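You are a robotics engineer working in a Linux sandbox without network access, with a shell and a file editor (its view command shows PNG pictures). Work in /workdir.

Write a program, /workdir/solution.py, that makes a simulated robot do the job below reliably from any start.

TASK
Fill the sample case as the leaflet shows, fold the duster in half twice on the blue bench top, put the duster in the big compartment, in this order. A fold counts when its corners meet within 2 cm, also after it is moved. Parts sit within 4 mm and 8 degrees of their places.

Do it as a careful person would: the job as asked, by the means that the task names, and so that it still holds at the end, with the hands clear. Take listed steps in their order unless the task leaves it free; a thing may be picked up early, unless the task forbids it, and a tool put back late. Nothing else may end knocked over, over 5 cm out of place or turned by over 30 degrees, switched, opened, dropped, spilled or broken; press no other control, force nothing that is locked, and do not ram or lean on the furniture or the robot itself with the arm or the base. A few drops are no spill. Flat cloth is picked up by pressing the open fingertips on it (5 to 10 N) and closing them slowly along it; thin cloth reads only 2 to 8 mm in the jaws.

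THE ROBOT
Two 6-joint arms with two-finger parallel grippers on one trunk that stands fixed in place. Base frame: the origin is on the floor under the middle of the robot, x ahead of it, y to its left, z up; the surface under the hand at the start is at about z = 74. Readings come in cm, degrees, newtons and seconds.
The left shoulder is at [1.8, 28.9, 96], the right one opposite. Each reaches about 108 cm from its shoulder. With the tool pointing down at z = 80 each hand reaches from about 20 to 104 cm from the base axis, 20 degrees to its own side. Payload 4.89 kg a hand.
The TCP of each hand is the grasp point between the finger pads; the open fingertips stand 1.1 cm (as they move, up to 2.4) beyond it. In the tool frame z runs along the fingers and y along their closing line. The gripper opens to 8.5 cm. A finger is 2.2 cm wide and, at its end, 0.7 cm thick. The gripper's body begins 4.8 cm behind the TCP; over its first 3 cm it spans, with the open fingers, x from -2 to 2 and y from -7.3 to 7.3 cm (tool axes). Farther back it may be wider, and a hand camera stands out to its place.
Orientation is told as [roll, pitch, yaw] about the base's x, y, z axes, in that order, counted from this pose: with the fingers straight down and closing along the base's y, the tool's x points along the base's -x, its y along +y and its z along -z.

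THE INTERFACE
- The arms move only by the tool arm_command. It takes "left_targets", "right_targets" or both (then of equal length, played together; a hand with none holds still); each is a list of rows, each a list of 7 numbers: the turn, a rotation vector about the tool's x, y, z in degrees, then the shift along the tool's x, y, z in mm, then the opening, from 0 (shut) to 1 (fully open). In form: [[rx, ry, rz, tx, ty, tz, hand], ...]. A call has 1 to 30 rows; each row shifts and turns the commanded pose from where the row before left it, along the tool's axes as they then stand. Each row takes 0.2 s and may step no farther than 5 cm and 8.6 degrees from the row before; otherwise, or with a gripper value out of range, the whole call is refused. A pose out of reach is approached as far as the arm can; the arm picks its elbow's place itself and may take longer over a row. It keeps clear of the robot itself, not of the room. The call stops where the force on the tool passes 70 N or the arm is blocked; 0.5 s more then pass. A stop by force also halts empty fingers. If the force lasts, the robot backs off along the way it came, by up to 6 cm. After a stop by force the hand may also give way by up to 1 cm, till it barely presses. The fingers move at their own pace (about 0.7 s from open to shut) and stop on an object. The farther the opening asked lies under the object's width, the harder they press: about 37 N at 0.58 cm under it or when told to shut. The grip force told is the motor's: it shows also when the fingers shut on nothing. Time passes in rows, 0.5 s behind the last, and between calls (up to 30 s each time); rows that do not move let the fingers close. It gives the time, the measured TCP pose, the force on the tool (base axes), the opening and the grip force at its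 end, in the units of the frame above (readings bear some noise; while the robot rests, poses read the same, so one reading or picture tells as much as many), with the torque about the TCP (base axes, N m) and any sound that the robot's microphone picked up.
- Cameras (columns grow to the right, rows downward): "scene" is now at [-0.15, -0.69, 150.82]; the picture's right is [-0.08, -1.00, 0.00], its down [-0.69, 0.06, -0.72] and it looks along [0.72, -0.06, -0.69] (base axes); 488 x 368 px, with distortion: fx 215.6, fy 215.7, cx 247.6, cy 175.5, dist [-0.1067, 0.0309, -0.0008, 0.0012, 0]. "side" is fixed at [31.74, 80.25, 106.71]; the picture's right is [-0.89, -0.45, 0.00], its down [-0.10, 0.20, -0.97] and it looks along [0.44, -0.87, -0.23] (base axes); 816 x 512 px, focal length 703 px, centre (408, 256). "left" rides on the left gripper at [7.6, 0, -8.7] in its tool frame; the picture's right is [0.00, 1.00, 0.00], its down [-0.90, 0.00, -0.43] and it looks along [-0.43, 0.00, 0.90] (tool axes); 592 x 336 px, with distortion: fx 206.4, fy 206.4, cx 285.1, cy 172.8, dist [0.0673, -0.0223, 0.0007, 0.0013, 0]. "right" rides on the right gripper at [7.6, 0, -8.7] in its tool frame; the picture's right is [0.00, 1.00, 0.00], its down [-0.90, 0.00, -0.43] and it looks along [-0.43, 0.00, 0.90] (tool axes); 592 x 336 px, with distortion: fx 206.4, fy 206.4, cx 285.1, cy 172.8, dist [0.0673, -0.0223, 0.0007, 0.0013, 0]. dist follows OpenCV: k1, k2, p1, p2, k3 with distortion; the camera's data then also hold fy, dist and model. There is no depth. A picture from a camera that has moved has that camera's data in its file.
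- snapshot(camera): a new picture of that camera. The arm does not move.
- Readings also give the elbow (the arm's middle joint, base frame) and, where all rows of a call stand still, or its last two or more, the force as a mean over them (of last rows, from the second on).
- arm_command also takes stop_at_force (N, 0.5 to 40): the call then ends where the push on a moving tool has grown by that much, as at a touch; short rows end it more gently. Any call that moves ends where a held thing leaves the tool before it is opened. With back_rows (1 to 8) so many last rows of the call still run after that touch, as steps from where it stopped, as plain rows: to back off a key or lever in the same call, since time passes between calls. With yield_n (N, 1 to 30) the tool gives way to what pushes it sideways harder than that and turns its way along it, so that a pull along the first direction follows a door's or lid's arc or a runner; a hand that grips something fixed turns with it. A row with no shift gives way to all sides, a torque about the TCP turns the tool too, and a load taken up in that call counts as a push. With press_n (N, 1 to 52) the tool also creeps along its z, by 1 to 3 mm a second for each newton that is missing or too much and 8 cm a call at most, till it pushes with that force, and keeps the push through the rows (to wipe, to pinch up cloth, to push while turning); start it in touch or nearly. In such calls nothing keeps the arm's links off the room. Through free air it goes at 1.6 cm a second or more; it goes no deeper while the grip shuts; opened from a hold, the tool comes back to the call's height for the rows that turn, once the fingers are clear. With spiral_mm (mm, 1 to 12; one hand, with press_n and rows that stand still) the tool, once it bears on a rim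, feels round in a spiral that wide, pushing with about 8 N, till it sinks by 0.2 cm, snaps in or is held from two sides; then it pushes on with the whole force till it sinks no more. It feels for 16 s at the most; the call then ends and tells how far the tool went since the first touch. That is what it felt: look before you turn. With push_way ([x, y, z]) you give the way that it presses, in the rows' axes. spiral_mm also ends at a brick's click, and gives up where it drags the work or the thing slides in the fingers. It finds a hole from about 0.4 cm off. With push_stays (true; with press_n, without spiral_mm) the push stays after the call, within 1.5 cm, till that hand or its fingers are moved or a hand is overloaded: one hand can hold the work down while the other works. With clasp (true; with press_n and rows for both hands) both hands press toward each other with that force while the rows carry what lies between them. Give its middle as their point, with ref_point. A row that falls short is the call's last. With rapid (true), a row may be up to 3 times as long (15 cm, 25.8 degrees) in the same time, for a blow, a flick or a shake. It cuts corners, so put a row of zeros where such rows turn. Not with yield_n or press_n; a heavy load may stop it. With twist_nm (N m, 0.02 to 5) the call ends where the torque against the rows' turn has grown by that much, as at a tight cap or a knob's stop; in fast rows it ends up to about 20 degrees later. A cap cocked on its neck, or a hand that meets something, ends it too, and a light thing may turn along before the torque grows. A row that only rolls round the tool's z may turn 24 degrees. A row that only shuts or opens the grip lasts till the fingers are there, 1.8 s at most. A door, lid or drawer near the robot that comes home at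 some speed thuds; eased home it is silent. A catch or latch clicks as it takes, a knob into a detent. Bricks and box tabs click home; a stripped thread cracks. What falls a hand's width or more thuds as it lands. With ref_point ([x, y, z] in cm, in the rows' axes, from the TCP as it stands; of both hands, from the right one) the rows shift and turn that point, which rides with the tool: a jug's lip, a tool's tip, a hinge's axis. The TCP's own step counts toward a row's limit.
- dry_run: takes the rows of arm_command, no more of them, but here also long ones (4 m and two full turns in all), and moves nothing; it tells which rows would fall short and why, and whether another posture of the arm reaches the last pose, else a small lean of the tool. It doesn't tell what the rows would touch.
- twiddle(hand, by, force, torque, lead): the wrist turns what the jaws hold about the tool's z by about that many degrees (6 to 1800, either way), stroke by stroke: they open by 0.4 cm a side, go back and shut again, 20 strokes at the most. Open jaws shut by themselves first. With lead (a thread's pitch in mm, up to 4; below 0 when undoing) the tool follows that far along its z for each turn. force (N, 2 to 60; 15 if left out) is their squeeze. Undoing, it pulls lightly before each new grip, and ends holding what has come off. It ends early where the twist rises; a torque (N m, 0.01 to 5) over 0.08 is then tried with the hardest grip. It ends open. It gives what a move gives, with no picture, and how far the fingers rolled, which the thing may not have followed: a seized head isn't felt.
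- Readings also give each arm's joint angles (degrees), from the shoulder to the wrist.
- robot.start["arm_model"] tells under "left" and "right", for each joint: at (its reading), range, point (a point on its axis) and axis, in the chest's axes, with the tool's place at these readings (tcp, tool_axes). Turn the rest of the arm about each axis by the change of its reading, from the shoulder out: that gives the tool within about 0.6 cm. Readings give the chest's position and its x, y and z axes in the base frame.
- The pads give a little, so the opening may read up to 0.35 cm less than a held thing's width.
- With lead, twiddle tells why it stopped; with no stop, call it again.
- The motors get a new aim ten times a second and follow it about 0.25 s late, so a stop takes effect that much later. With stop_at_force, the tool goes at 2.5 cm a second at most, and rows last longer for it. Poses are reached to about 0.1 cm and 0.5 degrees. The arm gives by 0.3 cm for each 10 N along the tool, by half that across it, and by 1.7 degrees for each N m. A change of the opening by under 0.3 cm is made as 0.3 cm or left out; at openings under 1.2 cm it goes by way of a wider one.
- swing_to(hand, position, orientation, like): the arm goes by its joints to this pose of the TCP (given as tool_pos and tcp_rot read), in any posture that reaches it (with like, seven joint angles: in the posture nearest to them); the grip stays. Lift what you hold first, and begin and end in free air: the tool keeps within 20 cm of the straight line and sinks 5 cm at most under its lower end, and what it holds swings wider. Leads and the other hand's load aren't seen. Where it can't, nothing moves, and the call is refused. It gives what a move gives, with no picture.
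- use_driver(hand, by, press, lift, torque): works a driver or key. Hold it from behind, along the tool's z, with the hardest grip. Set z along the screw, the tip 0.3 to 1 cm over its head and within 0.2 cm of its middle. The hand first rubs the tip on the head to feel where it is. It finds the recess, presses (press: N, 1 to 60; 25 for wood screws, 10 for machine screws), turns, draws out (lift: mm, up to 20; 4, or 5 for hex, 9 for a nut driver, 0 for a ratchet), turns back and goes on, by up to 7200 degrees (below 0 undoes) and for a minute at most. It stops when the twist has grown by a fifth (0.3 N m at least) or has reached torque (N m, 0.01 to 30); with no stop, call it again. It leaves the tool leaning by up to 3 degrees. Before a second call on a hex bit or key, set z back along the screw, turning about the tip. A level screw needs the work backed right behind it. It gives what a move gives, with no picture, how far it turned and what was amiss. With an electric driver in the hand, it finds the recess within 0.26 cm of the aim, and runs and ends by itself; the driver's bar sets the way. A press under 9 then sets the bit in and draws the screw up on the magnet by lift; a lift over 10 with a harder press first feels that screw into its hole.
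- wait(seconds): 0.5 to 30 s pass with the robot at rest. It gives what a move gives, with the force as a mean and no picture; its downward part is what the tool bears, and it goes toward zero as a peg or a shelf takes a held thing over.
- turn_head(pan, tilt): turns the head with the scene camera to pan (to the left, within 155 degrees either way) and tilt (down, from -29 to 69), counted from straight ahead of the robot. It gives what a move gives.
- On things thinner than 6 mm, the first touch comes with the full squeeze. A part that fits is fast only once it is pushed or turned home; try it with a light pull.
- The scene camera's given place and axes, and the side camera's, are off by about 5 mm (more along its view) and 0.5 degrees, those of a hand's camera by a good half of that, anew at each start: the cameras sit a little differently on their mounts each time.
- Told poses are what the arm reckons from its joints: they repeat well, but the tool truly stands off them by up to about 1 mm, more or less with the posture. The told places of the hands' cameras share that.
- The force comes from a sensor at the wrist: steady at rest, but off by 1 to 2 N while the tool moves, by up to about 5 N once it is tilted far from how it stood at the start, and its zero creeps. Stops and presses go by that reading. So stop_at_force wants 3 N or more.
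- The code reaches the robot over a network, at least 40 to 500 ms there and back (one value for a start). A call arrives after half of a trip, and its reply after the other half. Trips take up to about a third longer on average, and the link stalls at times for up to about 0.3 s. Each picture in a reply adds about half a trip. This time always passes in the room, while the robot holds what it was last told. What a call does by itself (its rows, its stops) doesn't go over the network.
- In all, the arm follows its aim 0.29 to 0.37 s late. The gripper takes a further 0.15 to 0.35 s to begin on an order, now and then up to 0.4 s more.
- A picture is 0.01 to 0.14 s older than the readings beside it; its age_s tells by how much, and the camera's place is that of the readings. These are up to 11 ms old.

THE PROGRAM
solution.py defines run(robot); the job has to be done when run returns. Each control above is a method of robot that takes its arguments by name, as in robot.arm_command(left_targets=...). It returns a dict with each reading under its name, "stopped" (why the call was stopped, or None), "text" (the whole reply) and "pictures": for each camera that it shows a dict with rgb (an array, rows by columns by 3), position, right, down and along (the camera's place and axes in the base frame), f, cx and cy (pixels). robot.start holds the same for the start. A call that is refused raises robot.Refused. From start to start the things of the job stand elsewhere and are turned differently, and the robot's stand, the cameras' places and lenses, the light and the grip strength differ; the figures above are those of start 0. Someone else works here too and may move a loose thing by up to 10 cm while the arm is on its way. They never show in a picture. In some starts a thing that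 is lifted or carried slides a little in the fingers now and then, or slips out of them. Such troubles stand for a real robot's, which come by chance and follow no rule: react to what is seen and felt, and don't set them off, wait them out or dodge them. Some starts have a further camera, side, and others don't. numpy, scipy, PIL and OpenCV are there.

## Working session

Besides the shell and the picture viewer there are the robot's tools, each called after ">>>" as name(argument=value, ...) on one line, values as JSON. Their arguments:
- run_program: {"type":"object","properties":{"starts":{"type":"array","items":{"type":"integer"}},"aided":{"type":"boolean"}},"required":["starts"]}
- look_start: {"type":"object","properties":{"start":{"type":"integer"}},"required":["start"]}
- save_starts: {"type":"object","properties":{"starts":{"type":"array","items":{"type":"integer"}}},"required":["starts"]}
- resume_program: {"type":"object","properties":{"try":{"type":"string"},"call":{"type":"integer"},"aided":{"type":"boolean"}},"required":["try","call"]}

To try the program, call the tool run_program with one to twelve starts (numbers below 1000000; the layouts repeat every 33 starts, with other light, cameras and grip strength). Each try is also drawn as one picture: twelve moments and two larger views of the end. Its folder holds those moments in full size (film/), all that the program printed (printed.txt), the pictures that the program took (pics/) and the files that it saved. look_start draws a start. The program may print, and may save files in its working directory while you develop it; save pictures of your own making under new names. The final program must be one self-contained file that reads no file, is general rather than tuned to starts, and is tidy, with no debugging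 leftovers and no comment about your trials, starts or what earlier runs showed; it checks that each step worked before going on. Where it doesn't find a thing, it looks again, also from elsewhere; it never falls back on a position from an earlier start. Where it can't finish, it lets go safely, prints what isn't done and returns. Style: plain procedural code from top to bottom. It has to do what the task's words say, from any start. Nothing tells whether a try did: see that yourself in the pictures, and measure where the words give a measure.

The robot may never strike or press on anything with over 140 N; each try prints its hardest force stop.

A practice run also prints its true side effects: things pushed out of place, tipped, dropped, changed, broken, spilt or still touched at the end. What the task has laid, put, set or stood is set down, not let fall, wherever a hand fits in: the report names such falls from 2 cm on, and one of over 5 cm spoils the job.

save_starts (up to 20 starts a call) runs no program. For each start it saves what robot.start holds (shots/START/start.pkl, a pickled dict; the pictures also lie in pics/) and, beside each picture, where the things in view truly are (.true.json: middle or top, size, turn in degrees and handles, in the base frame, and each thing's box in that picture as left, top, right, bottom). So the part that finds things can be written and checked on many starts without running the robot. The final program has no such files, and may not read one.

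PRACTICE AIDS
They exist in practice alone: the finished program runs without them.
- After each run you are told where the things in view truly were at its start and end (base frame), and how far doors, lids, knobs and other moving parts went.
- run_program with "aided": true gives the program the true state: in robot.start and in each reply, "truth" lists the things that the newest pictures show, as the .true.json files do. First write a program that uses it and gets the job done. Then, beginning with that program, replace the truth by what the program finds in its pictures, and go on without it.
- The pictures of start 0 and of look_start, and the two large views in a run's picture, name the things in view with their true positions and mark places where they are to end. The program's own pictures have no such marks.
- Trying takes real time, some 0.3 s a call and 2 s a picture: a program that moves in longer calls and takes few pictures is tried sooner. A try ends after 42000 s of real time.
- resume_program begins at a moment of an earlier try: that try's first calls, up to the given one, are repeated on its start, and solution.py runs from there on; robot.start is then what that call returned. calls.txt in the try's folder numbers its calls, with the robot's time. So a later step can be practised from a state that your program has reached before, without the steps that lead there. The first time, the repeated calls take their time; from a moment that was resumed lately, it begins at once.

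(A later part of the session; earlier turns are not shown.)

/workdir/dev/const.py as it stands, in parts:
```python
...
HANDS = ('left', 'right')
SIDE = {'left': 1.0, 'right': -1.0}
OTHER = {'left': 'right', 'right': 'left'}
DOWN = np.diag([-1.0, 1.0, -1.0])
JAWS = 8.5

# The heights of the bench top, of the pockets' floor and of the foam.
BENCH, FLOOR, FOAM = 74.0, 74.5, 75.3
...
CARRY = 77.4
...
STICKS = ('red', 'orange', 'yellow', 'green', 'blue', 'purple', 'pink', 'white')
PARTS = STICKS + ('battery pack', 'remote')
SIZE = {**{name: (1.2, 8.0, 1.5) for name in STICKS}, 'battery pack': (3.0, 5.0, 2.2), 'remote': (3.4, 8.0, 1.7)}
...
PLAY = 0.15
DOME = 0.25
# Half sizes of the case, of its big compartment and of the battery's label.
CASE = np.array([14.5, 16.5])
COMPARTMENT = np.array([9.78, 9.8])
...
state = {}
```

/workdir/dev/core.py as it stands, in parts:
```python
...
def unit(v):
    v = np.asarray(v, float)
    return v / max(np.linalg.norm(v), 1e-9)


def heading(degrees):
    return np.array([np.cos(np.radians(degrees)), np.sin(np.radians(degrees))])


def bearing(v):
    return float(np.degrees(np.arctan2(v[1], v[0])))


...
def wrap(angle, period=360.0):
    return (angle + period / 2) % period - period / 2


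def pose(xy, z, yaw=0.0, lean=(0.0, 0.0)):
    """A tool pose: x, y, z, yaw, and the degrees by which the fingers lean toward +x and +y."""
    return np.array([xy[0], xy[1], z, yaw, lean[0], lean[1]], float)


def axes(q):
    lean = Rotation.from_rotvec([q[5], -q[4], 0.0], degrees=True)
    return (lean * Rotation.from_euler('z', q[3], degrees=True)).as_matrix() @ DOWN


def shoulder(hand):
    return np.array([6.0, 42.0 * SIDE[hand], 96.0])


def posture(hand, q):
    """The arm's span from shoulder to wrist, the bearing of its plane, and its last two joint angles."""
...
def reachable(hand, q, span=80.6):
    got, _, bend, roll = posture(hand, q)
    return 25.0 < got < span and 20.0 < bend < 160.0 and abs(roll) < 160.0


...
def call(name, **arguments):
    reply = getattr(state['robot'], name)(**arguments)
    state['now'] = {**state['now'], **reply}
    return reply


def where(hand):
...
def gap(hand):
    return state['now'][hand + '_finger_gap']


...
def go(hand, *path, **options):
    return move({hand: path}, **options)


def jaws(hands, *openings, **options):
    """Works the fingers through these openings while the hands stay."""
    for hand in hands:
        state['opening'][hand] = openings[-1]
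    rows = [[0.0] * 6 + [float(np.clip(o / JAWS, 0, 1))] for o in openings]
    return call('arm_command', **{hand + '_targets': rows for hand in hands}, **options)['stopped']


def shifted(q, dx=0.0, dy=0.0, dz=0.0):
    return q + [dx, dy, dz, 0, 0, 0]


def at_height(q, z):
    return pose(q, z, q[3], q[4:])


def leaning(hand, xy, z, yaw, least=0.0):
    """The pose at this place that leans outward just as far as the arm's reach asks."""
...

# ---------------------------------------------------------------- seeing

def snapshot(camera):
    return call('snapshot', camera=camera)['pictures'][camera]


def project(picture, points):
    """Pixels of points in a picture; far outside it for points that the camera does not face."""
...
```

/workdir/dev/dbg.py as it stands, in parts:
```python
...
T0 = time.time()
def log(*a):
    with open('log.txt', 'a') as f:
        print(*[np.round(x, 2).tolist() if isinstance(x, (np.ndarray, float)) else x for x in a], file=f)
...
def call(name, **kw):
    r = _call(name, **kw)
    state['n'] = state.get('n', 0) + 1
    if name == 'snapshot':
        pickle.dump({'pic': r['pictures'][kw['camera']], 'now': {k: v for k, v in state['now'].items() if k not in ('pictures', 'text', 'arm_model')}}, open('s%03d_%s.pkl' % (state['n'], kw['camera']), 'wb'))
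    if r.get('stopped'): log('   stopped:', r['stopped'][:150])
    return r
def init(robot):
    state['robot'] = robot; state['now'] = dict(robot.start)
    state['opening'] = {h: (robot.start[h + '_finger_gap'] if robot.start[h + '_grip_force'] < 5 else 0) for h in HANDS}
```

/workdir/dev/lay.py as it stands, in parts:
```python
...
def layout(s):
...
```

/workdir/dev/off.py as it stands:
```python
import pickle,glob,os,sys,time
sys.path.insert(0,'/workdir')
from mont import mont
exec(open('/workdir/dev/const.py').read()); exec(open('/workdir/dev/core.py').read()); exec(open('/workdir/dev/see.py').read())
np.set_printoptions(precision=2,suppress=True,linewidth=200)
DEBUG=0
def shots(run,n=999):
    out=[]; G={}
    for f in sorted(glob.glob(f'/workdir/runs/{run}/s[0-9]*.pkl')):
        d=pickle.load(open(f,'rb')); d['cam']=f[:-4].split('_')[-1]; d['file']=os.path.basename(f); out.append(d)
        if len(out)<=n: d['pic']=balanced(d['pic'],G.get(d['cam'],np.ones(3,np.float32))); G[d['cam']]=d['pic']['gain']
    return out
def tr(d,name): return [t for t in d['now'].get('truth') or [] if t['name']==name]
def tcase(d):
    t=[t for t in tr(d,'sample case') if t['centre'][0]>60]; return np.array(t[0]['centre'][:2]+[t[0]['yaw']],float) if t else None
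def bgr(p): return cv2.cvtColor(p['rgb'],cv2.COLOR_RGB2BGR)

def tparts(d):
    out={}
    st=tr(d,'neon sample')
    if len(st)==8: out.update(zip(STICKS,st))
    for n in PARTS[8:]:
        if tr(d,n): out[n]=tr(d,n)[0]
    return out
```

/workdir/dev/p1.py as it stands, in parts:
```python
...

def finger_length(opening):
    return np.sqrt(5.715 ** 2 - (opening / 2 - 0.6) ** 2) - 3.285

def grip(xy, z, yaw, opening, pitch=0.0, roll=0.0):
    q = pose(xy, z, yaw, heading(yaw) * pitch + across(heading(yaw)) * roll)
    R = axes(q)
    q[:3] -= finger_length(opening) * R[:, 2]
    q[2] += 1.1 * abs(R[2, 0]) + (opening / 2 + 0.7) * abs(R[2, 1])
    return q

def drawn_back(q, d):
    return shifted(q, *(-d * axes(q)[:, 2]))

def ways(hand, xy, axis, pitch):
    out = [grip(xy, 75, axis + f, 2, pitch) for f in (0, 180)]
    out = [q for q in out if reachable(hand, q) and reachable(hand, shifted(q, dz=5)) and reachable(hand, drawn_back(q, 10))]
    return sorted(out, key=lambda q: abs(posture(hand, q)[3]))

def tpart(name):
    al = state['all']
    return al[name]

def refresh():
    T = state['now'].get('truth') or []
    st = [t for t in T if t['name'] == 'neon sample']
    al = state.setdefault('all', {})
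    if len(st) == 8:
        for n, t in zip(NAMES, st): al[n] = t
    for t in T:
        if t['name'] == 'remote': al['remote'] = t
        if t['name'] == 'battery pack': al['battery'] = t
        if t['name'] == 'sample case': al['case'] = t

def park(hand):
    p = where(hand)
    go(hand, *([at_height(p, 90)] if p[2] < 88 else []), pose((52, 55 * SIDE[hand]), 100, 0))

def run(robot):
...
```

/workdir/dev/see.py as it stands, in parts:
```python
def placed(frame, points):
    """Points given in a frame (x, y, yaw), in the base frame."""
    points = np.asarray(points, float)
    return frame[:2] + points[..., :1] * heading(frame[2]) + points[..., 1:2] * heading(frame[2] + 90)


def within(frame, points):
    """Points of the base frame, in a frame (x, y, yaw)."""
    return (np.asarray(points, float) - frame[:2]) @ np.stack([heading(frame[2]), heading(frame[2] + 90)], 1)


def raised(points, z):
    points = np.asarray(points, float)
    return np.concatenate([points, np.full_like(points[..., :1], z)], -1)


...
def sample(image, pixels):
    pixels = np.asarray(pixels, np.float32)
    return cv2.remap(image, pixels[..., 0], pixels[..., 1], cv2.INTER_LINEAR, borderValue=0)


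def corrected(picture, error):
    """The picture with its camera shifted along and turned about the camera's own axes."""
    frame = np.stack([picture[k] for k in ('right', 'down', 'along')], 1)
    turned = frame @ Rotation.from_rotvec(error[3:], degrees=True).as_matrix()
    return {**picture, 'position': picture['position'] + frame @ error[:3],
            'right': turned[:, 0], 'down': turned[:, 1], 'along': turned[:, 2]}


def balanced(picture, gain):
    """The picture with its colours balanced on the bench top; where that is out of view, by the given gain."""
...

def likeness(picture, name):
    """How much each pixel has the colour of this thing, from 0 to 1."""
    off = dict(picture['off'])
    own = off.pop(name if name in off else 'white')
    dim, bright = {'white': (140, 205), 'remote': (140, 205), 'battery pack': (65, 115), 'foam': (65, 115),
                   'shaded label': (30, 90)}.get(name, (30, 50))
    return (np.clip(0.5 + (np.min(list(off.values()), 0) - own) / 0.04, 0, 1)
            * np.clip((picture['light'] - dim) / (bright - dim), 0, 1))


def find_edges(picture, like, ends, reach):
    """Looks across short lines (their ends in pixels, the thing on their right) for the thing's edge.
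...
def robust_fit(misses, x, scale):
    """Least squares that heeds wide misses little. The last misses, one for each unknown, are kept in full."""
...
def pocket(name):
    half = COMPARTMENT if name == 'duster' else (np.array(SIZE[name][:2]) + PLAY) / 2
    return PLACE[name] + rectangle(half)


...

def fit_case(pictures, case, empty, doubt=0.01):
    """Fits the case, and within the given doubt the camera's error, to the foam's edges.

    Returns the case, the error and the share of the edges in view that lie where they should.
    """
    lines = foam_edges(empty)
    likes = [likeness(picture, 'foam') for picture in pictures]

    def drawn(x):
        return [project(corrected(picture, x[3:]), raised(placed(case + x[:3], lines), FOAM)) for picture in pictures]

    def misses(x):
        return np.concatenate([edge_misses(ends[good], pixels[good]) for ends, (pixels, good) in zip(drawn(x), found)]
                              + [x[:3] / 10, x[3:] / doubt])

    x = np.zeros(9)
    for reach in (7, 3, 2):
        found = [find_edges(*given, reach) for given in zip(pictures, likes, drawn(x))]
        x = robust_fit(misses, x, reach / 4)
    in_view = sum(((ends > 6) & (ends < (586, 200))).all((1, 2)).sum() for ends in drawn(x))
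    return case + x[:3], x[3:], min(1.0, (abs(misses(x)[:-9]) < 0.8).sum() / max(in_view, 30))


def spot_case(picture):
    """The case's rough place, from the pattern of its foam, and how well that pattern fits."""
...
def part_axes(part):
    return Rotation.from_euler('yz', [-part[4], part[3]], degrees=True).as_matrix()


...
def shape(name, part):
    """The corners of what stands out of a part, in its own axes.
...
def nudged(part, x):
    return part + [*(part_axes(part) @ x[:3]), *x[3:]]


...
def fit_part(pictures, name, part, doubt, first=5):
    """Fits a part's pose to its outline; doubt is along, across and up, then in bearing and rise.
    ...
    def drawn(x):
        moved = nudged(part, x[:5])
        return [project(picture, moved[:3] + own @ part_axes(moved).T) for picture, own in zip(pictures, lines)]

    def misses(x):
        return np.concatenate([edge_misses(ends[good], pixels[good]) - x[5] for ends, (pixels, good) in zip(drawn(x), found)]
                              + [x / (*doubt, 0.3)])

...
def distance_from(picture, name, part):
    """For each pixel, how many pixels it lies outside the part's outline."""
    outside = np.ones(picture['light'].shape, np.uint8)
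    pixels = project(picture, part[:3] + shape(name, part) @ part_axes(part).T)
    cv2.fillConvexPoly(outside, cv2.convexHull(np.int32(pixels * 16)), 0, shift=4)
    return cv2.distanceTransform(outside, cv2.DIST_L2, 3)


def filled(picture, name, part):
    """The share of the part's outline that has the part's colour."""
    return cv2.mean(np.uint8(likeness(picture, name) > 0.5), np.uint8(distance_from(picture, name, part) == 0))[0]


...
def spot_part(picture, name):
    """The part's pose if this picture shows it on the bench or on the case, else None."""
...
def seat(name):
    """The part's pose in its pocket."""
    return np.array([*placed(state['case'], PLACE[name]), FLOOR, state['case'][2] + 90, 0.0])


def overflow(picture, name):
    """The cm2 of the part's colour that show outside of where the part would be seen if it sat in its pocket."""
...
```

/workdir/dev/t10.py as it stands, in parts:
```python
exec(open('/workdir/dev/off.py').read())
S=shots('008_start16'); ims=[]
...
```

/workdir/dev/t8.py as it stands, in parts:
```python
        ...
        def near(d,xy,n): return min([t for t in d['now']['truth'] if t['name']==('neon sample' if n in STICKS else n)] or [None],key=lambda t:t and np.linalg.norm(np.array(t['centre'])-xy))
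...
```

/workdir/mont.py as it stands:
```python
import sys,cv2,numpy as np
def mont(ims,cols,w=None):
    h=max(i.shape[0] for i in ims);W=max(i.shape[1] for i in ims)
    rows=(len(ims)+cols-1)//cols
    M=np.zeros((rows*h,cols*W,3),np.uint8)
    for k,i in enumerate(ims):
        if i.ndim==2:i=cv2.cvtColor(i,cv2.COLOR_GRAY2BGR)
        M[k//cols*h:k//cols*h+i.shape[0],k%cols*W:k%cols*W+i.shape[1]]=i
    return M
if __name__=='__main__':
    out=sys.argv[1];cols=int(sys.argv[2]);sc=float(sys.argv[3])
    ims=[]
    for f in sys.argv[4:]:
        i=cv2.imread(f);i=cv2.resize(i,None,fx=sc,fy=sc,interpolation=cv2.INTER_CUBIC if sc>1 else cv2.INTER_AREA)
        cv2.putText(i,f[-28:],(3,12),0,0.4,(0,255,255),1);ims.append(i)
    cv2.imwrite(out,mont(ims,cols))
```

```bash
cd /workdir; python3 - <<'E'
s=open('dev/see.py').read()
s=s.replace('''def fit_case(pictures, case, empty, doubt=0.01):''','''def fit_case(pictures, case, empty, doubt=0.15):''')
s=s.replace('''        found = [find_edges(*given, reach) for given in zip(pictures, likes, drawn(x))]
        x = robust_fit(misses, x, reach / 4)
    in_view = sum(((ends > 6) & (ends < (586, 200))).all((1, 2)).sum() for ends in drawn(x))
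    return case + x[:3], x[3:], min(1.0, (abs(misses(x)[:-9]) < 0.8).sum() / max(in_view, 30))''','''        shown = [sample(picture['shown'], ends).all(1) for picture, ends in zip(pictures, drawn(x))]
        found = [find_edges(*given, reach) for given in zip(pictures, likes, drawn(x))]
        found = [(pixels, good & visible) for (pixels, good), visible in zip(found, shown)]
        x = robust_fit(misses, x, reach / 4)
    return case + x[:3], x[3:], (abs(misses(x)[:-9]) < 0.8).sum() / max(sum(map(np.sum, shown)), 25)''')
s=s.replace('''def likeness''','''def past_fingers(picture, opening):
    """Marks the pixels of a hand camera's picture that the fingers leave free."""
    rows, columns = np.indices(picture['rgb'].shape[:2])
    below = rows - picture['cy'] - 18
    shown = (below < 0) | (abs(columns - picture['cx']) > 28 + 9 * opening + 1.7 * below)
    shown[:5], shown[-5:], shown[:, :5], shown[:, -5:] = 0, 0, 0, 0
    return np.uint8(shown)


def look(hand):
    picture = corrected(call('snapshot', camera=hand)['pictures'][hand], state['error'][hand])
    picture = balanced(picture, state['gain'][hand])
    state['gain'][hand] = picture['gain']
    return {**picture, 'shown': past_fingers(picture, gap(hand))}


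def likeness''')
open('dev/see.py','w').write(s)
s=open('dev/core.py').read()
s=s.replace('''def snapshot(camera):
    return call('snapshot', camera=camera)['pictures'][camera]


''','')
s=s.replace('''def at_height''','''def drawn_back(q, distance):
    return shifted(q, *(-distance * axes(q)[:, 2]))


def at_height''')
s=s.replace('''# ---------------------------------------------------------------- seeing''','''def finger_length(opening):
    """How far the fingertips stand beyond the TCP."""
    return np.sqrt(5.715 ** 2 - (opening / 2 - 0.6) ** 2) - 3.285


def tips_at(xy, z, yaw, opening, pitch=0.0, roll=0.0):
    """The pose with the fingertips' middle over xy and their lowest corner at z."""
    q = pose(xy, z, yaw, heading(yaw) * pitch + heading(yaw + 90) * roll)
    R = axes(q)
    q[:3] -= finger_length(opening) * R[:, 2]
    q[2] += 1.1 * abs(R[2, 0]) + (opening / 2 + 0.7) * abs(R[2, 1])
    return q


def viewing(hand, target, yaw, distance, aside=0.0):
    """A pose from which the hand's camera sees the target clear of the fingers, or None."""
    for pitch in range(0, 46, 5):
        q = pose(target, target[2], yaw, heading(yaw) * pitch)
        q[:3] -= axes(q) @ (CAMERA + distance * unit([-0.18, 0, 1]) + [0, aside, 0])
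        if reachable(hand, q) and q[2] > 82 and (q[:3] + axes(q) @ CAMERA)[0] < 100:
            return q
    return None


def travel(hand, *path, **options):
    """Takes an empty hand along a path, first up and clear of the things on the bench."""
    q = where(hand)
    return go(hand, *([at_height(q, 85)] if q[2] < 84 else []), *path, **options)


def park(hand):
    rest = pose((52, 57 * SIDE[hand]), 100)
    if np.linalg.norm(where(hand)[:3] - rest[:3]) > 1:
        travel(hand, at_height(where(hand), max(where(hand)[2], 90)), rest)


# ---------------------------------------------------------------- seeing''')
open('dev/core.py','w').write(s)
s=open('dev/const.py').read().replace("JAWS = 8.5","JAWS = 8.5\nCAMERA = np.array([7.6, 0.0, -8.7])")
open('dev/const.py','w').write(s)
o=open('dev/off.py').read()
o=o.replace("G[d['cam']]=d['pic']['gain']","G[d['cam']]=d['pic']['gain']; d['pic']['shown']=past_fingers(d['pic'],d['now'].get(d['cam']+'_finger_gap',0))")
o=o.replace("exec(open('/workdir/dev/see.py').read())","exec(open('/workdir/dev/see.py').read()); exec(open('/workdir/dev/parts.py').read())\ndef log(*a): pass")
open('dev/off.py','w').write(o)
E
cat > dev/parts.py <<'E'


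# ---------------------------------------------------------------- surveying

def empty_pockets():
    return [name for name in PARTS if name not in state['seated']]


def refit_case(picture, stress=()):
    """Brings the case's place up to date. Returns the picture as it fits the case, or None if the case is not there."""
    case, error, share = fit_case([picture], state['case'], empty_pockets() + list(stress))
    log('   case', case, share, error)
    if share < 0.55:
        return None
    state['case'] = case
    return corrected(picture, error)


def survey(hand, y, x=69.0, z=112.0):
    """Looks down on the bench from high up, and notes where the case and the loose parts are."""
    park(OTHER[hand])
    travel(hand, leaning(hand, (x, y), z, 0.0, 8.0), opening=JAWS)
    picture = look(hand)
    if state['case'] is None or refit_case(picture) is None:
        case, score = spot_case(picture)
        case, _, share = fit_case([picture], case, empty_pockets())
        log('   spot case', case, score, share)
        if score > 0.45 and share > 0.6:
            state['case'] = case
    if state['case'] is not None:
        for name in empty_pockets():
            part = spot_part(picture, name)
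            if part is not None:
                state['parts'][name] = part
    return picture


def hand_for(y):
    return 'left' if y > 8 else 'right'


def find_case():
    state['case'], last = None, state['case']
    for y in ([] if last is None else [last[1]]) + [-10, 20, -40, 45, 5]:
        survey(hand_for(y), y)
        if state['case'] is not None:
            return True
    state['case'] = last
    return False


def find_part(name):
    for x, dy, z in ((69, -30, 112), (69, 0, 112), (82, -25, 102), (66, -25, 100), (80, 5, 100), (69, -55, 108), (69, 30, 108)):
        if name not in state['parts']:
            y = state['case'][1] + dy
            survey(hand_for(y), y, x, z)
    return state['parts'].get(name)


def calibrate(hand):
    """Finds how the hand's camera sits on its mount, from three views of the case."""
    park(OTHER[hand])
    target = np.array([min(state['case'][0], 78), np.clip(state['case'][1] * SIDE[hand], -10, 60) * SIDE[hand], BENCH])
    pictures = []
    for yaw, distance in ((-75, 30), (0, 42), (75, 30)):
        q = viewing(hand, target, yaw + bearing(target - shoulder(hand)) / 2, distance)
        if q is not None:
            travel(hand, q, opening=JAWS)
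            pictures.append(look(hand))
    if pictures:
        case, error, share = fit_case(pictures, state['case'], empty_pockets(), 0.3)
        log('calibrate', hand, len(pictures), case, error, share)
        if share > 0.7 and abs(error).max() < 1.5:
            state['case'], state['error'][hand] = case, state['error'][hand] + error


# ---------------------------------------------------------------- filling the case
# A hold is the place of a held part in the tool's axes and the tool's pitch against the part.

def hold_of(q, part):
    return axes(q).T @ (part[:3] - q[:3]), heading(q[3]) @ q[4:] - part[4]


def holding(hold, part):
    """The tool's pose that gives a held part this pose."""
    q = pose(part, part[2], part[3], heading(part[3]) * (hold[1] + part[4]))
    q[:3] -= axes(q) @ hold[0]
    return q


def held_part(hand, hold):
    q = where(hand)
    return np.array([*(q[:3] + axes(q) @ hold[0]), q[3], heading(q[3]) @ q[4:] - hold[1]])


def workable(hand, q):
    """Whether the hand can come down to this pose without its camera coming near the leaflet."""
    camera = q[:3] + axes(q) @ CAMERA
    return camera[0] < max(q[0] + 4.5, 101) and all(reachable(hand, p, 80.2) for p in (q, shifted(q, dz=3), drawn_back(q, 9)))


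def grasp_yaws(hand, part, pitch, twist=0, roll=0):
    """The yaws with which the hand can take the part, the one that leaves the wrist most room first."""
    poses = [tips_at(part, part[2], part[3] + twist + flip, 3.0, pitch, roll) for flip in (0, 180)]
    return [q[3] for q in sorted(poses, key=lambda q: abs(posture(hand, q)[3])) if workable(hand, q)]


def hover_shift(pitch):
    """How far beyond its pocket a part has to hover for the camera to see the pocket's near end."""
    return 1.6 if pitch < 15 else 0.0


def insertion(hand, name, pitch):
    """The yaw and the dip with which the hand can put the part in its pocket, or None."""
    for dip in (DIP, -DIP):
        for yaw in grasp_yaws(hand, seat(name), pitch):
            hover = tips_at(seat(name)[:2] + heading(yaw) * hover_shift(pitch), CARRY + 0.5, yaw, 1.2, pitch)
            entry = tips_at(seat(name), FOAM + 1.0, yaw, 1.2, pitch + dip)
            if pitch + dip < 37 and reachable(hand, hover, 80.2) and reachable(hand, entry, 80.2):
                return yaw, dip
    return None


def take(hand, name, part, yaw, pitch, roll=0, rise=0.15):
    """Looks at the part from close by, feels for the surface beside it and grips it. Returns the hold, or None."""
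    width, length, _ = SIZE[name]
    twist = np.radians(abs(wrap(yaw - part[3], 180)))
    across_jaws = length if twist > 1 else width
    opening = min(JAWS, length + 1.2 if twist > 1 else width / np.cos(twist) + 2.2 * np.tan(twist) + 1.6)
    park(OTHER[hand])
    travel(hand, drawn_back(tips_at(part, part[2], yaw, opening, pitch, roll), 9), opening=opening)
    seen = spot_part(look(hand), name)
    log('   seen', seen, 'for', part)
    state['parts'].pop(name, None)
    if seen is None:
        return None
    turn = wrap(seen[3] - part[3], 180)
    if np.linalg.norm(seen[:2] - part[:2]) > 2.0 or abs(turn) > 12:
        state['parts'][name] = seen
        return None
    q = tips_at(seen, seen[2], yaw + turn, opening, pitch, roll)
    go(hand, drawn_back(q, 3.5))
    go(hand, drawn_back(q, 0.5), stop_at_force=4)
    if where(hand)[2] < q[2] + 0.7:
        go(hand, shifted(q, dz=-1.1), step=0.25, stop_at_force=3.5)
    above = where(hand)[2] - q[2]
    log('   touch', above)
    if above > (0.45 if seen[2] == BENCH else 1.0):
        state['hindered'].add(name)
        go(hand, drawn_back(where(hand), 5))
        return None
    q = shifted(q, dz=above + rise + finger_length(across_jaws) - finger_length(opening))
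    go(hand, q)
    jaws([hand], 0.0)
    log('   gap', gap(hand))
    if not across_jaws - 0.35 < gap(hand) < across_jaws + (0.6 if twist < 0.1 else 1.5):
        let_go(hand, opening)
        return None
    return hold_of(where(hand), np.array([*seen[:2], seen[2] + above, q[3], 0.0]))


def let_go(hand, opening):
    jaws([hand], min(opening, JAWS))
    go(hand, shifted(where(hand), dz=3))


def carry(hand, hold, part):
    """Lifts the held part just over the case's rim and brings it to this pose. Returns whether it is still held."""
    width = gap(hand)
    now = held_part(hand, hold)
    go(hand, shifted(where(hand), dz=max(CARRY - now[2], 0)), holding(hold, part), step=4.0)
    return gap(hand) > width - 0.5


def set_down(hand, hold, name, part):
    """Lays the held part on the bench in this pose, by touch."""
    if carry(hand, hold, part + [0, 0, CARRY - BENCH, 0, 0]):
        q = holding(hold, part)
        if not go(hand, shifted(q, dz=1.2), stop_at_force=4):
            go(hand, shifted(q, dz=-1.0), step=0.25, stop_at_force=3.5)
        state['parts'][name] = part
    let_go(hand, gap(hand) + 1.6)


def free_spot(near, suits, half=(5.5, 3.6)):
    """A pose for a part on a bare piece of the bench that suits the given test, or None."""
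    picture = survey(hand_for(state['case'][1] - 8), state['case'][1] - 8)
    bare = np.uint8((likeness(picture, 'bench') > 0.5) & (picture['light'] > 105)) * picture['shown']
    cloth = np.uint8(likeness(picture, 'yellow') > 0.5)
    cloth = cv2.dilate(cv2.erode(cloth, np.ones((9, 9))), np.ones((35, 35)))
    footprint = np.stack(np.meshgrid(*(np.linspace(-h, h, int(h * 3)) for h in half)), -1)
    spots = [np.array([x, state['case'][1] + dy, BENCH, yaw, 0.0])
             for x in range(66, 92, 2) for dy in range(-56, 42, 2) for yaw in range(0, 180, 30)]
    for spot in sorted(spots, key=lambda spot: np.linalg.norm(spot[:2] - near[0]) + np.linalg.norm(spot[:2] - near[1]) + spot[0]):
        points = placed(spot[[0, 1, 3]], footprint)
        if points[..., 0].min() > 61.5 and sample(bare, project(picture, raised(points, BENCH))).all():
            ways = np.linspace(near, [spot[:2]] * 2, 30)
            if not sample(cloth, project(picture, raised(ways, BENCH + 2))).any() and suits(spot):
                return spot
    return None


def rough_grasp(name, part):
    """Any way to take the part: the hand, its yaw, pitch and roll. None if there is none."""
    twists = (90, 0) if name in state['hindered'] else (0, 15, -15, 30, -30)
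    options = [(twist, pitch, roll) for twist in twists for pitch in range(-35, 36, 5) for roll in (0, 8, -8, 16, -16, 24, -24)]
    for twist, pitch, roll in sorted(options, key=lambda o: twists.index(o[0]) / 2 + abs(o[1]) / 25 + abs(o[2]) / 5):
        for hand in (hand_for(part[1]), OTHER[hand_for(part[1])]):
            for yaw in grasp_yaws(hand, part, pitch, twist, roll):
                return hand, yaw, pitch, roll
    return None


def relay(name, part, suits, half=(5.5, 3.6)):
    """Brings the part to a bare spot that suits the given test. Returns whether it got there."""
    grasp = rough_grasp(name, part)
    state['hindered'].discard(name)
    if grasp is None:
        return False
    hand, yaw, pitch, roll = grasp
    twist = 90 * round(wrap(yaw - part[3], 180) / 90)
    spot = free_spot([part[:2], seat(name)[:2]], lambda spot: grasp_yaws(hand, spot, pitch, twist) and suits(spot), half)
    log('   relay', grasp, spot)
    hold = None if spot is None else take(hand, name, part, yaw, pitch, roll)
    if hold is None:
        return False
    if roll:
        hold = np.array([0, 0, finger_length(gap(hand)) + 0.5]), pitch
    set_down(hand, hold, name, np.array([*spot[:3], grasp_yaws(hand, spot, pitch, twist)[0], 0.0]))
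    if name in state['parts']:
        state['parts'][name] = spot
    return name in state['parts']


def set_upright(name):
    """Rolls a stick that lies on its side back onto its base, holding it by its ends."""
    def rollers(spot):
        return [(hand, yaw) for hand in HANDS[::-1] for yaw in grasp_yaws(hand, spot, 30, 90) if yaw in grasp_yaws(hand, spot, -40, 90)]

    part = find_part(name)
    if part is None or not relay(name, part, rollers, (7.0, 4.5)):
        return
    hand, yaw = rollers(state['parts'][name])[0]
    for first, last in ((-40, 30), (30, -40)):
        hold = take(hand, name, state['parts'][name], yaw, first)
        if hold is None:
            return
        middle = held_part(hand, hold) + [0, 0, 0.6, 0, 0]
        hold = hold_of(where(hand), middle)
        rolled = middle + [0, 0, 0, 0, last - first]
        go(hand, holding(hold, middle + [0, 0, 1.2, 0, 0]), holding(hold, rolled + [0, 0, 1.2, 0, 0]))
        go(hand, holding(hold, rolled), step=0.25, stop_at_force=3.5)
        let_go(hand, JAWS)
        part = np.array([*middle[:2], BENCH, yaw + 90, 0.0])
        yaws = grasp_yaws(hand, part, 0)
        if not yaws or take(hand, name, part, yaws[0], 0) is None:
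            return
        state['parts'][name] = np.array([*where(hand)[:2], BENCH, where(hand)[3], 0.0])
        upright = gap(hand) < ON_ITS_SIDE
        let_go(hand, 3.0)
        if upright:
            return


def dipped(goal, name, dip, inset, z, aside):
    """The part's pose with one end low at the height z, that end lying inset from its place in the pocket."""
    end = -np.sign(dip) * SIZE[name][1] / 2
    low = np.array([*placed(goal[[0, 1, 3]], (end - np.sign(end) * inset, aside)), z, goal[3], dip])
    return nudged(low, np.array([-end, 0, 0, 0, 0]))


def insert(hand, hold, name, yaw, dip):
    """Dips one end of the held part into its pocket, draws it against the pocket's end and levels it.

    Returns 'in', 'lost', or 'held' if the part has to be laid down and taken anew.
    """
    for aside in (0.0, 0.09, -0.09, 0.0):
        goal = seat(name)
        goal[3] = yaw + wrap(goal[3] - yaw, 180)
        if not carry(hand, hold, nudged(goal, np.array([hover_shift(hold[1]), 0, CARRY - FLOOR, 0, 0]))):
            return 'lost'
        picture = look(hand)
        picture['shown'] *= distance_from(picture, name, held_part(hand, hold)) > 12
        picture = refit_case(picture, [name] * 2)
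        if picture is None:
            return 'held'
        part, share = fit_part([picture], name, held_part(hand, hold), (0.5, 0.3, 0.15, 0.3, 4), 9)
        log('   in hand', part_axes(part).T @ (part[:3] - held_part(hand, hold)[:3]), (part - held_part(hand, hold))[3:], share, filled(picture, name, part))
        if share < 0.45 or abs(part[4]) > 10:
            return 'held'
        hold = hold_of(where(hand), part)
        goal = seat(name)
        goal[3] = yaw + wrap(goal[3] - yaw, 180)

        def aim(tilt, inset, z):
            return holding(hold, dipped(goal, name, tilt, inset, z, aside))

        go(hand, aim(dip, 0.4, FOAM + 1.4), aim(dip, 0.4, FOAM + 0.3))
        log('   entry', within(goal[[0, 1, 3]], where(hand)[:2]) - within(goal[[0, 1, 3]], aim(dip, 0.4, FOAM + 0.3)[:2]))
        stopped = go(hand, aim(dip, 0.4, FOAM - 0.45), step=0.25, stop_at_force=3.5)
        log('   dipped', within(goal[[0, 1, 3]], where(hand)[:2]) - within(goal[[0, 1, 3]], aim(dip, 0.4, FOAM + 0.3)[:2]), state['now'][hand + '_wrist_force'])
        if not stopped:
            go(hand, aim(dip, -0.03, FOAM - 0.45), aim(dip / 2, -0.06, FOAM - 0.4))
            log('   half', state['now'][hand + '_wrist_force'])
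            if not go(hand, aim(dip / 4, -0.06, FOAM - 0.4), aim(dip / 100, -0.06, FOAM - 0.3), step=0.2, stop_at_force=6):
                go(hand, aim(dip / 100, -0.03, FLOOR - 0.2), step=0.2, stop_at_force=3.5)
            log('   depth', FOAM - held_part(hand, hold)[2], held_part(hand, hold)[4], state['now'][hand + '_wrist_force'])
            if held_part(hand, hold)[2] < FOAM - 0.25:
                let_go(hand, SIZE[name][0] + 1.0)
                return 'in'
    return 'held'


def sits_well(hand, name, yaw):
    """Looks at the part's pocket from the side, where a part that is not fully down stands out."""
    views = [viewing(hand, seat(name)[:3], turn, 19, aside) for turn in (yaw, yaw + 180) for aside in (13, -13)]
    for q in sorted((q for q in views if q is not None), key=lambda q: abs(wrap(q[3] - yaw)) + q[0]):
        travel(hand, q)
        picture = look(hand)
        state['seated'].add(name)
        picture = refit_case(picture)
        state['seated'].discard(name)
        if picture is not None:
            log('   check', filled(picture, name, seat(name)), overflow(picture, name))
            return filled(picture, name, seat(name)) > 0.45 and overflow(picture, name) < 0.12
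    return False


def route(name, part):
    """The hand and its pitch that take the part from this pose straight to its pocket, or None."""
    for pitch in (0, 5, 10, -5, 15, -10, 20, -15, 25, -20, -25, 30):
        for hand in HANDS[::-1]:
            if grasp_yaws(hand, part, pitch) and insertion(hand, name, pitch):
                return hand, pitch
    return None


def put_in(name):
    """One go at bringing a part to its pocket. Returns whether it sits there."""
    part = find_part(name)
    log(name, part, '#%d' % state.get('n', 0), state['now']['time_s'])
    if part is None:
        return False
    way = route(name, part) if part[2] < BENCH + 0.3 and name not in state['hindered'] else None
    if way is None:
        relay(name, part, lambda spot: route(name, spot))
        return False
    hand, pitch = way
    log('   way', way, insertion(hand, name, pitch))
    rise = 0.55 - 0.004 * abs(pitch) if name in STICKS else 0.7
    hold = take(hand, name, part, grasp_yaws(hand, part, pitch)[0], pitch, rise=rise)
    if hold is None:
        return False
    origin = held_part(hand, hold)
    if name in STICKS and gap(hand) > ON_ITS_SIDE:
        let_go(hand, 3.0)
        state['parts'][name] = origin
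        set_upright(name)
        return False
    yaw, dip = insertion(hand, name, pitch)
    outcome = insert(hand, hold, name, yaw, dip)
    log('   outcome', outcome)
    if outcome == 'held':
        set_down(hand, hold, name, origin)
        find_case()
    return outcome == 'in' and sits_well(hand, name, yaw)


def fill_case():
    """Puts the parts in, in the leaflet's order. Returns those that it could not."""
    for _ in range(3):
        for name in empty_pockets():
            if any(put_in(name) for _ in range(8)):
                state['seated'].add(name)
        picture = refit_case(survey(hand_for(state['case'][1]), state['case'][1], z=104))
        if picture is not None:
            log('final', [round(filled(picture, name, seat(name)), 2) for name in PARTS])
            state['seated'] = {name for name in state['seated'] if filled(picture, name, seat(name)) > 0.3}
        if not empty_pockets():
            break
    return empty_pockets()
E
python3 - <<'E'
s=open('/workdir/dev/const.py').read().replace("DOME = 0.25","DOME = 0.25\nON_ITS_SIDE = 1.32\nDIP = 9.0")
open('/workdir/dev/const.py','w').write(s)
s=open('/workdir/dev/dbg.py').read()
s=s[:s.index("def init")]+'''DEBUG = 0
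def init(robot):
    state.update(robot=robot, now=dict(robot.start), case=None, parts={}, seated=set(), hindered=set(),
                 error={h: np.zeros(6) for h in HANDS}, gain={h: np.ones(3, np.float32) for h in HANDS})
    state['opening'] = {h: (robot.start[h + '_finger_gap'] if robot.start[h + '_grip_force'] < 5 else 0) for h in HANDS}
'''
s=s.replace("r['stopped'][:150])","r['stopped'][:100].replace('the force on the tool changed by as much as was asked','touch').split(';')[0])")
s=s.replace("if r.get('stopped'):","if r.get('stopped') and 'as much as was asked' not in r['stopped']:")
s=s.replace("if k not in ('pictures', 'text', 'arm_model')}}","if k not in ('pictures', 'text', 'arm_model')}, 'error': dict(state['error']), 'case': state['case']}")
open('/workdir/dev/dbg.py','w').write(s)
E
cat > dev/m1.py <<'E'

def run(robot):
    init(robot)
    find_case()
    for hand in HANDS:
        calibrate(hand)
    log('left over', fill_case(), state['now']['time_s'], int(time.time() - T0))
E
cat > dev/t11.py <<'E'
exec(open('/workdir/dev/off.py').read())
sys.path.insert(0,'/workdir/dev'); from lay import layout
state['hindered']=set()
for s in range(33):
    Lo=layout(s); c=Lo['sample case'][0]; state['case']=np.array(c['centre'][:2]+[c['yaw']]); out=[]; t0=time.time()
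    for n,t in zip(PARTS,Lo['neon sample']+Lo['battery pack']+Lo['remote']):
        part=np.array([*t['centre'][:2],BENCH,t['yaw']+90,0]); r=route(n,part)
        if r: 
            y,dip=insertion(r[0],n,r[1])
            if not any(viewing(r[0],seat(n)[:3],tn,19,a) is not None for tn in (y,y+180) for a in (13,-13)): out.append(n[:2]+':NOVIEW')
            continue
        g=rough_grasp(n,part)
        ins=[(h[0],p) for p in (0,5,10,-5,15,-10,20,-15,25,-20,-25,30) for h in HANDS if insertion(h,n,p)]
        out.append('%s:%s>%s'%(n[:2],g and '%s%d/%d/%d'%(g[0][0],g[2],g[3],wrap(g[1]-part[3],180)),ins and '%s%d'%ins[0]))
    print(s,*out,'%.1f'%(time.time()-t0))
E
python3 dev/t11.py
```

```text
0 re:r-5/8/0>l0 0.1
1 re:r-30/0/-15>r0 0.1
2 re:r-30/0/15>r0 ba:r0/0/0>l25 0.1
3 gr:r0/0/0>l10 pu:r0/0/0>l15 re:r-10/0/15>l0 0.2
4 ba:r-20/0/0>l5 0.1
5 0.1
6 re:r0/0/0>l5 0.1
7 0.0
8 wh:r0/0/0>l0 0.1
9 or:r0/0/0>l10 0.2
10 re:r0/0/0>l15 or:r0/0/0>l20 0.2
11 0.1
12 pu:r0/0/0>l0 pi:r-35/0/0>l0 0.2
13 or:r0/0/0>l10 ye:r0/0/0>l10 0.2
14 or:r0/0/0>l0 ye:r0/0/0>l0 0.2
15 pu:r-35/0/-15>l0 pi:r0/0/0>l0 re:r-20/0/30>l15 0.3
16 0.0
17 ba:r-25/0/0>l10 0.1
18 re:r-30/0/15>r0 0.1
19 re:r30/0/0>l0 or:r0/0/0>l0 ba:r-25/0/-30>l0 0.3
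20 ba:r-10/8/0>r0 0.1
21 ye:r-25/0/-15>l5 0.2
22 0.1
23 pu:r0/0/0>l0 ba:r0/0/0>l10 0.2
24 re:r5/0/0>l15 or:r0/0/0>l20 gr:r-5/0/0>l25 bl:r0/0/0>l25 pu:r-30/0/30>r25 0.3
25 re:r-15/0/15>r0 gr:r-35/-8/30>r0 0.3
26 re:r0/0/0>l5 or:r0/0/0>l5 gr:r0/0/0>l10 ba:r35/0/30>l0 0.3
27 or:r0/0/0>l5 gr:r-5/0/15>l10 pu:r-25/0/-15>l15 0.3
28 re:r0/0/0>l0 or:r0/0/0>l0 0.2
29 re:r0/0/0>l0 0.1
30 pu:r-5/8/0>l0 0.1
31 0.0
32 re:r0/0/0>l10 0.2
```

```bash
cd /workdir; cat > b.sh <<'E'
#!/bin/bash
cd /workdir; cat dev/const.py dev/core.py dev/see.py dev/parts.py $(for f in "${@:1:$#-1}"; do echo dev/$f.py; done) dev/dbg.py dev/${@: -1}.py > solution.py; python3 -m py_compile solution.py && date
E
chmod +x b.sh; ./b.sh m1
```

```text
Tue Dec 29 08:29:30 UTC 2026
```

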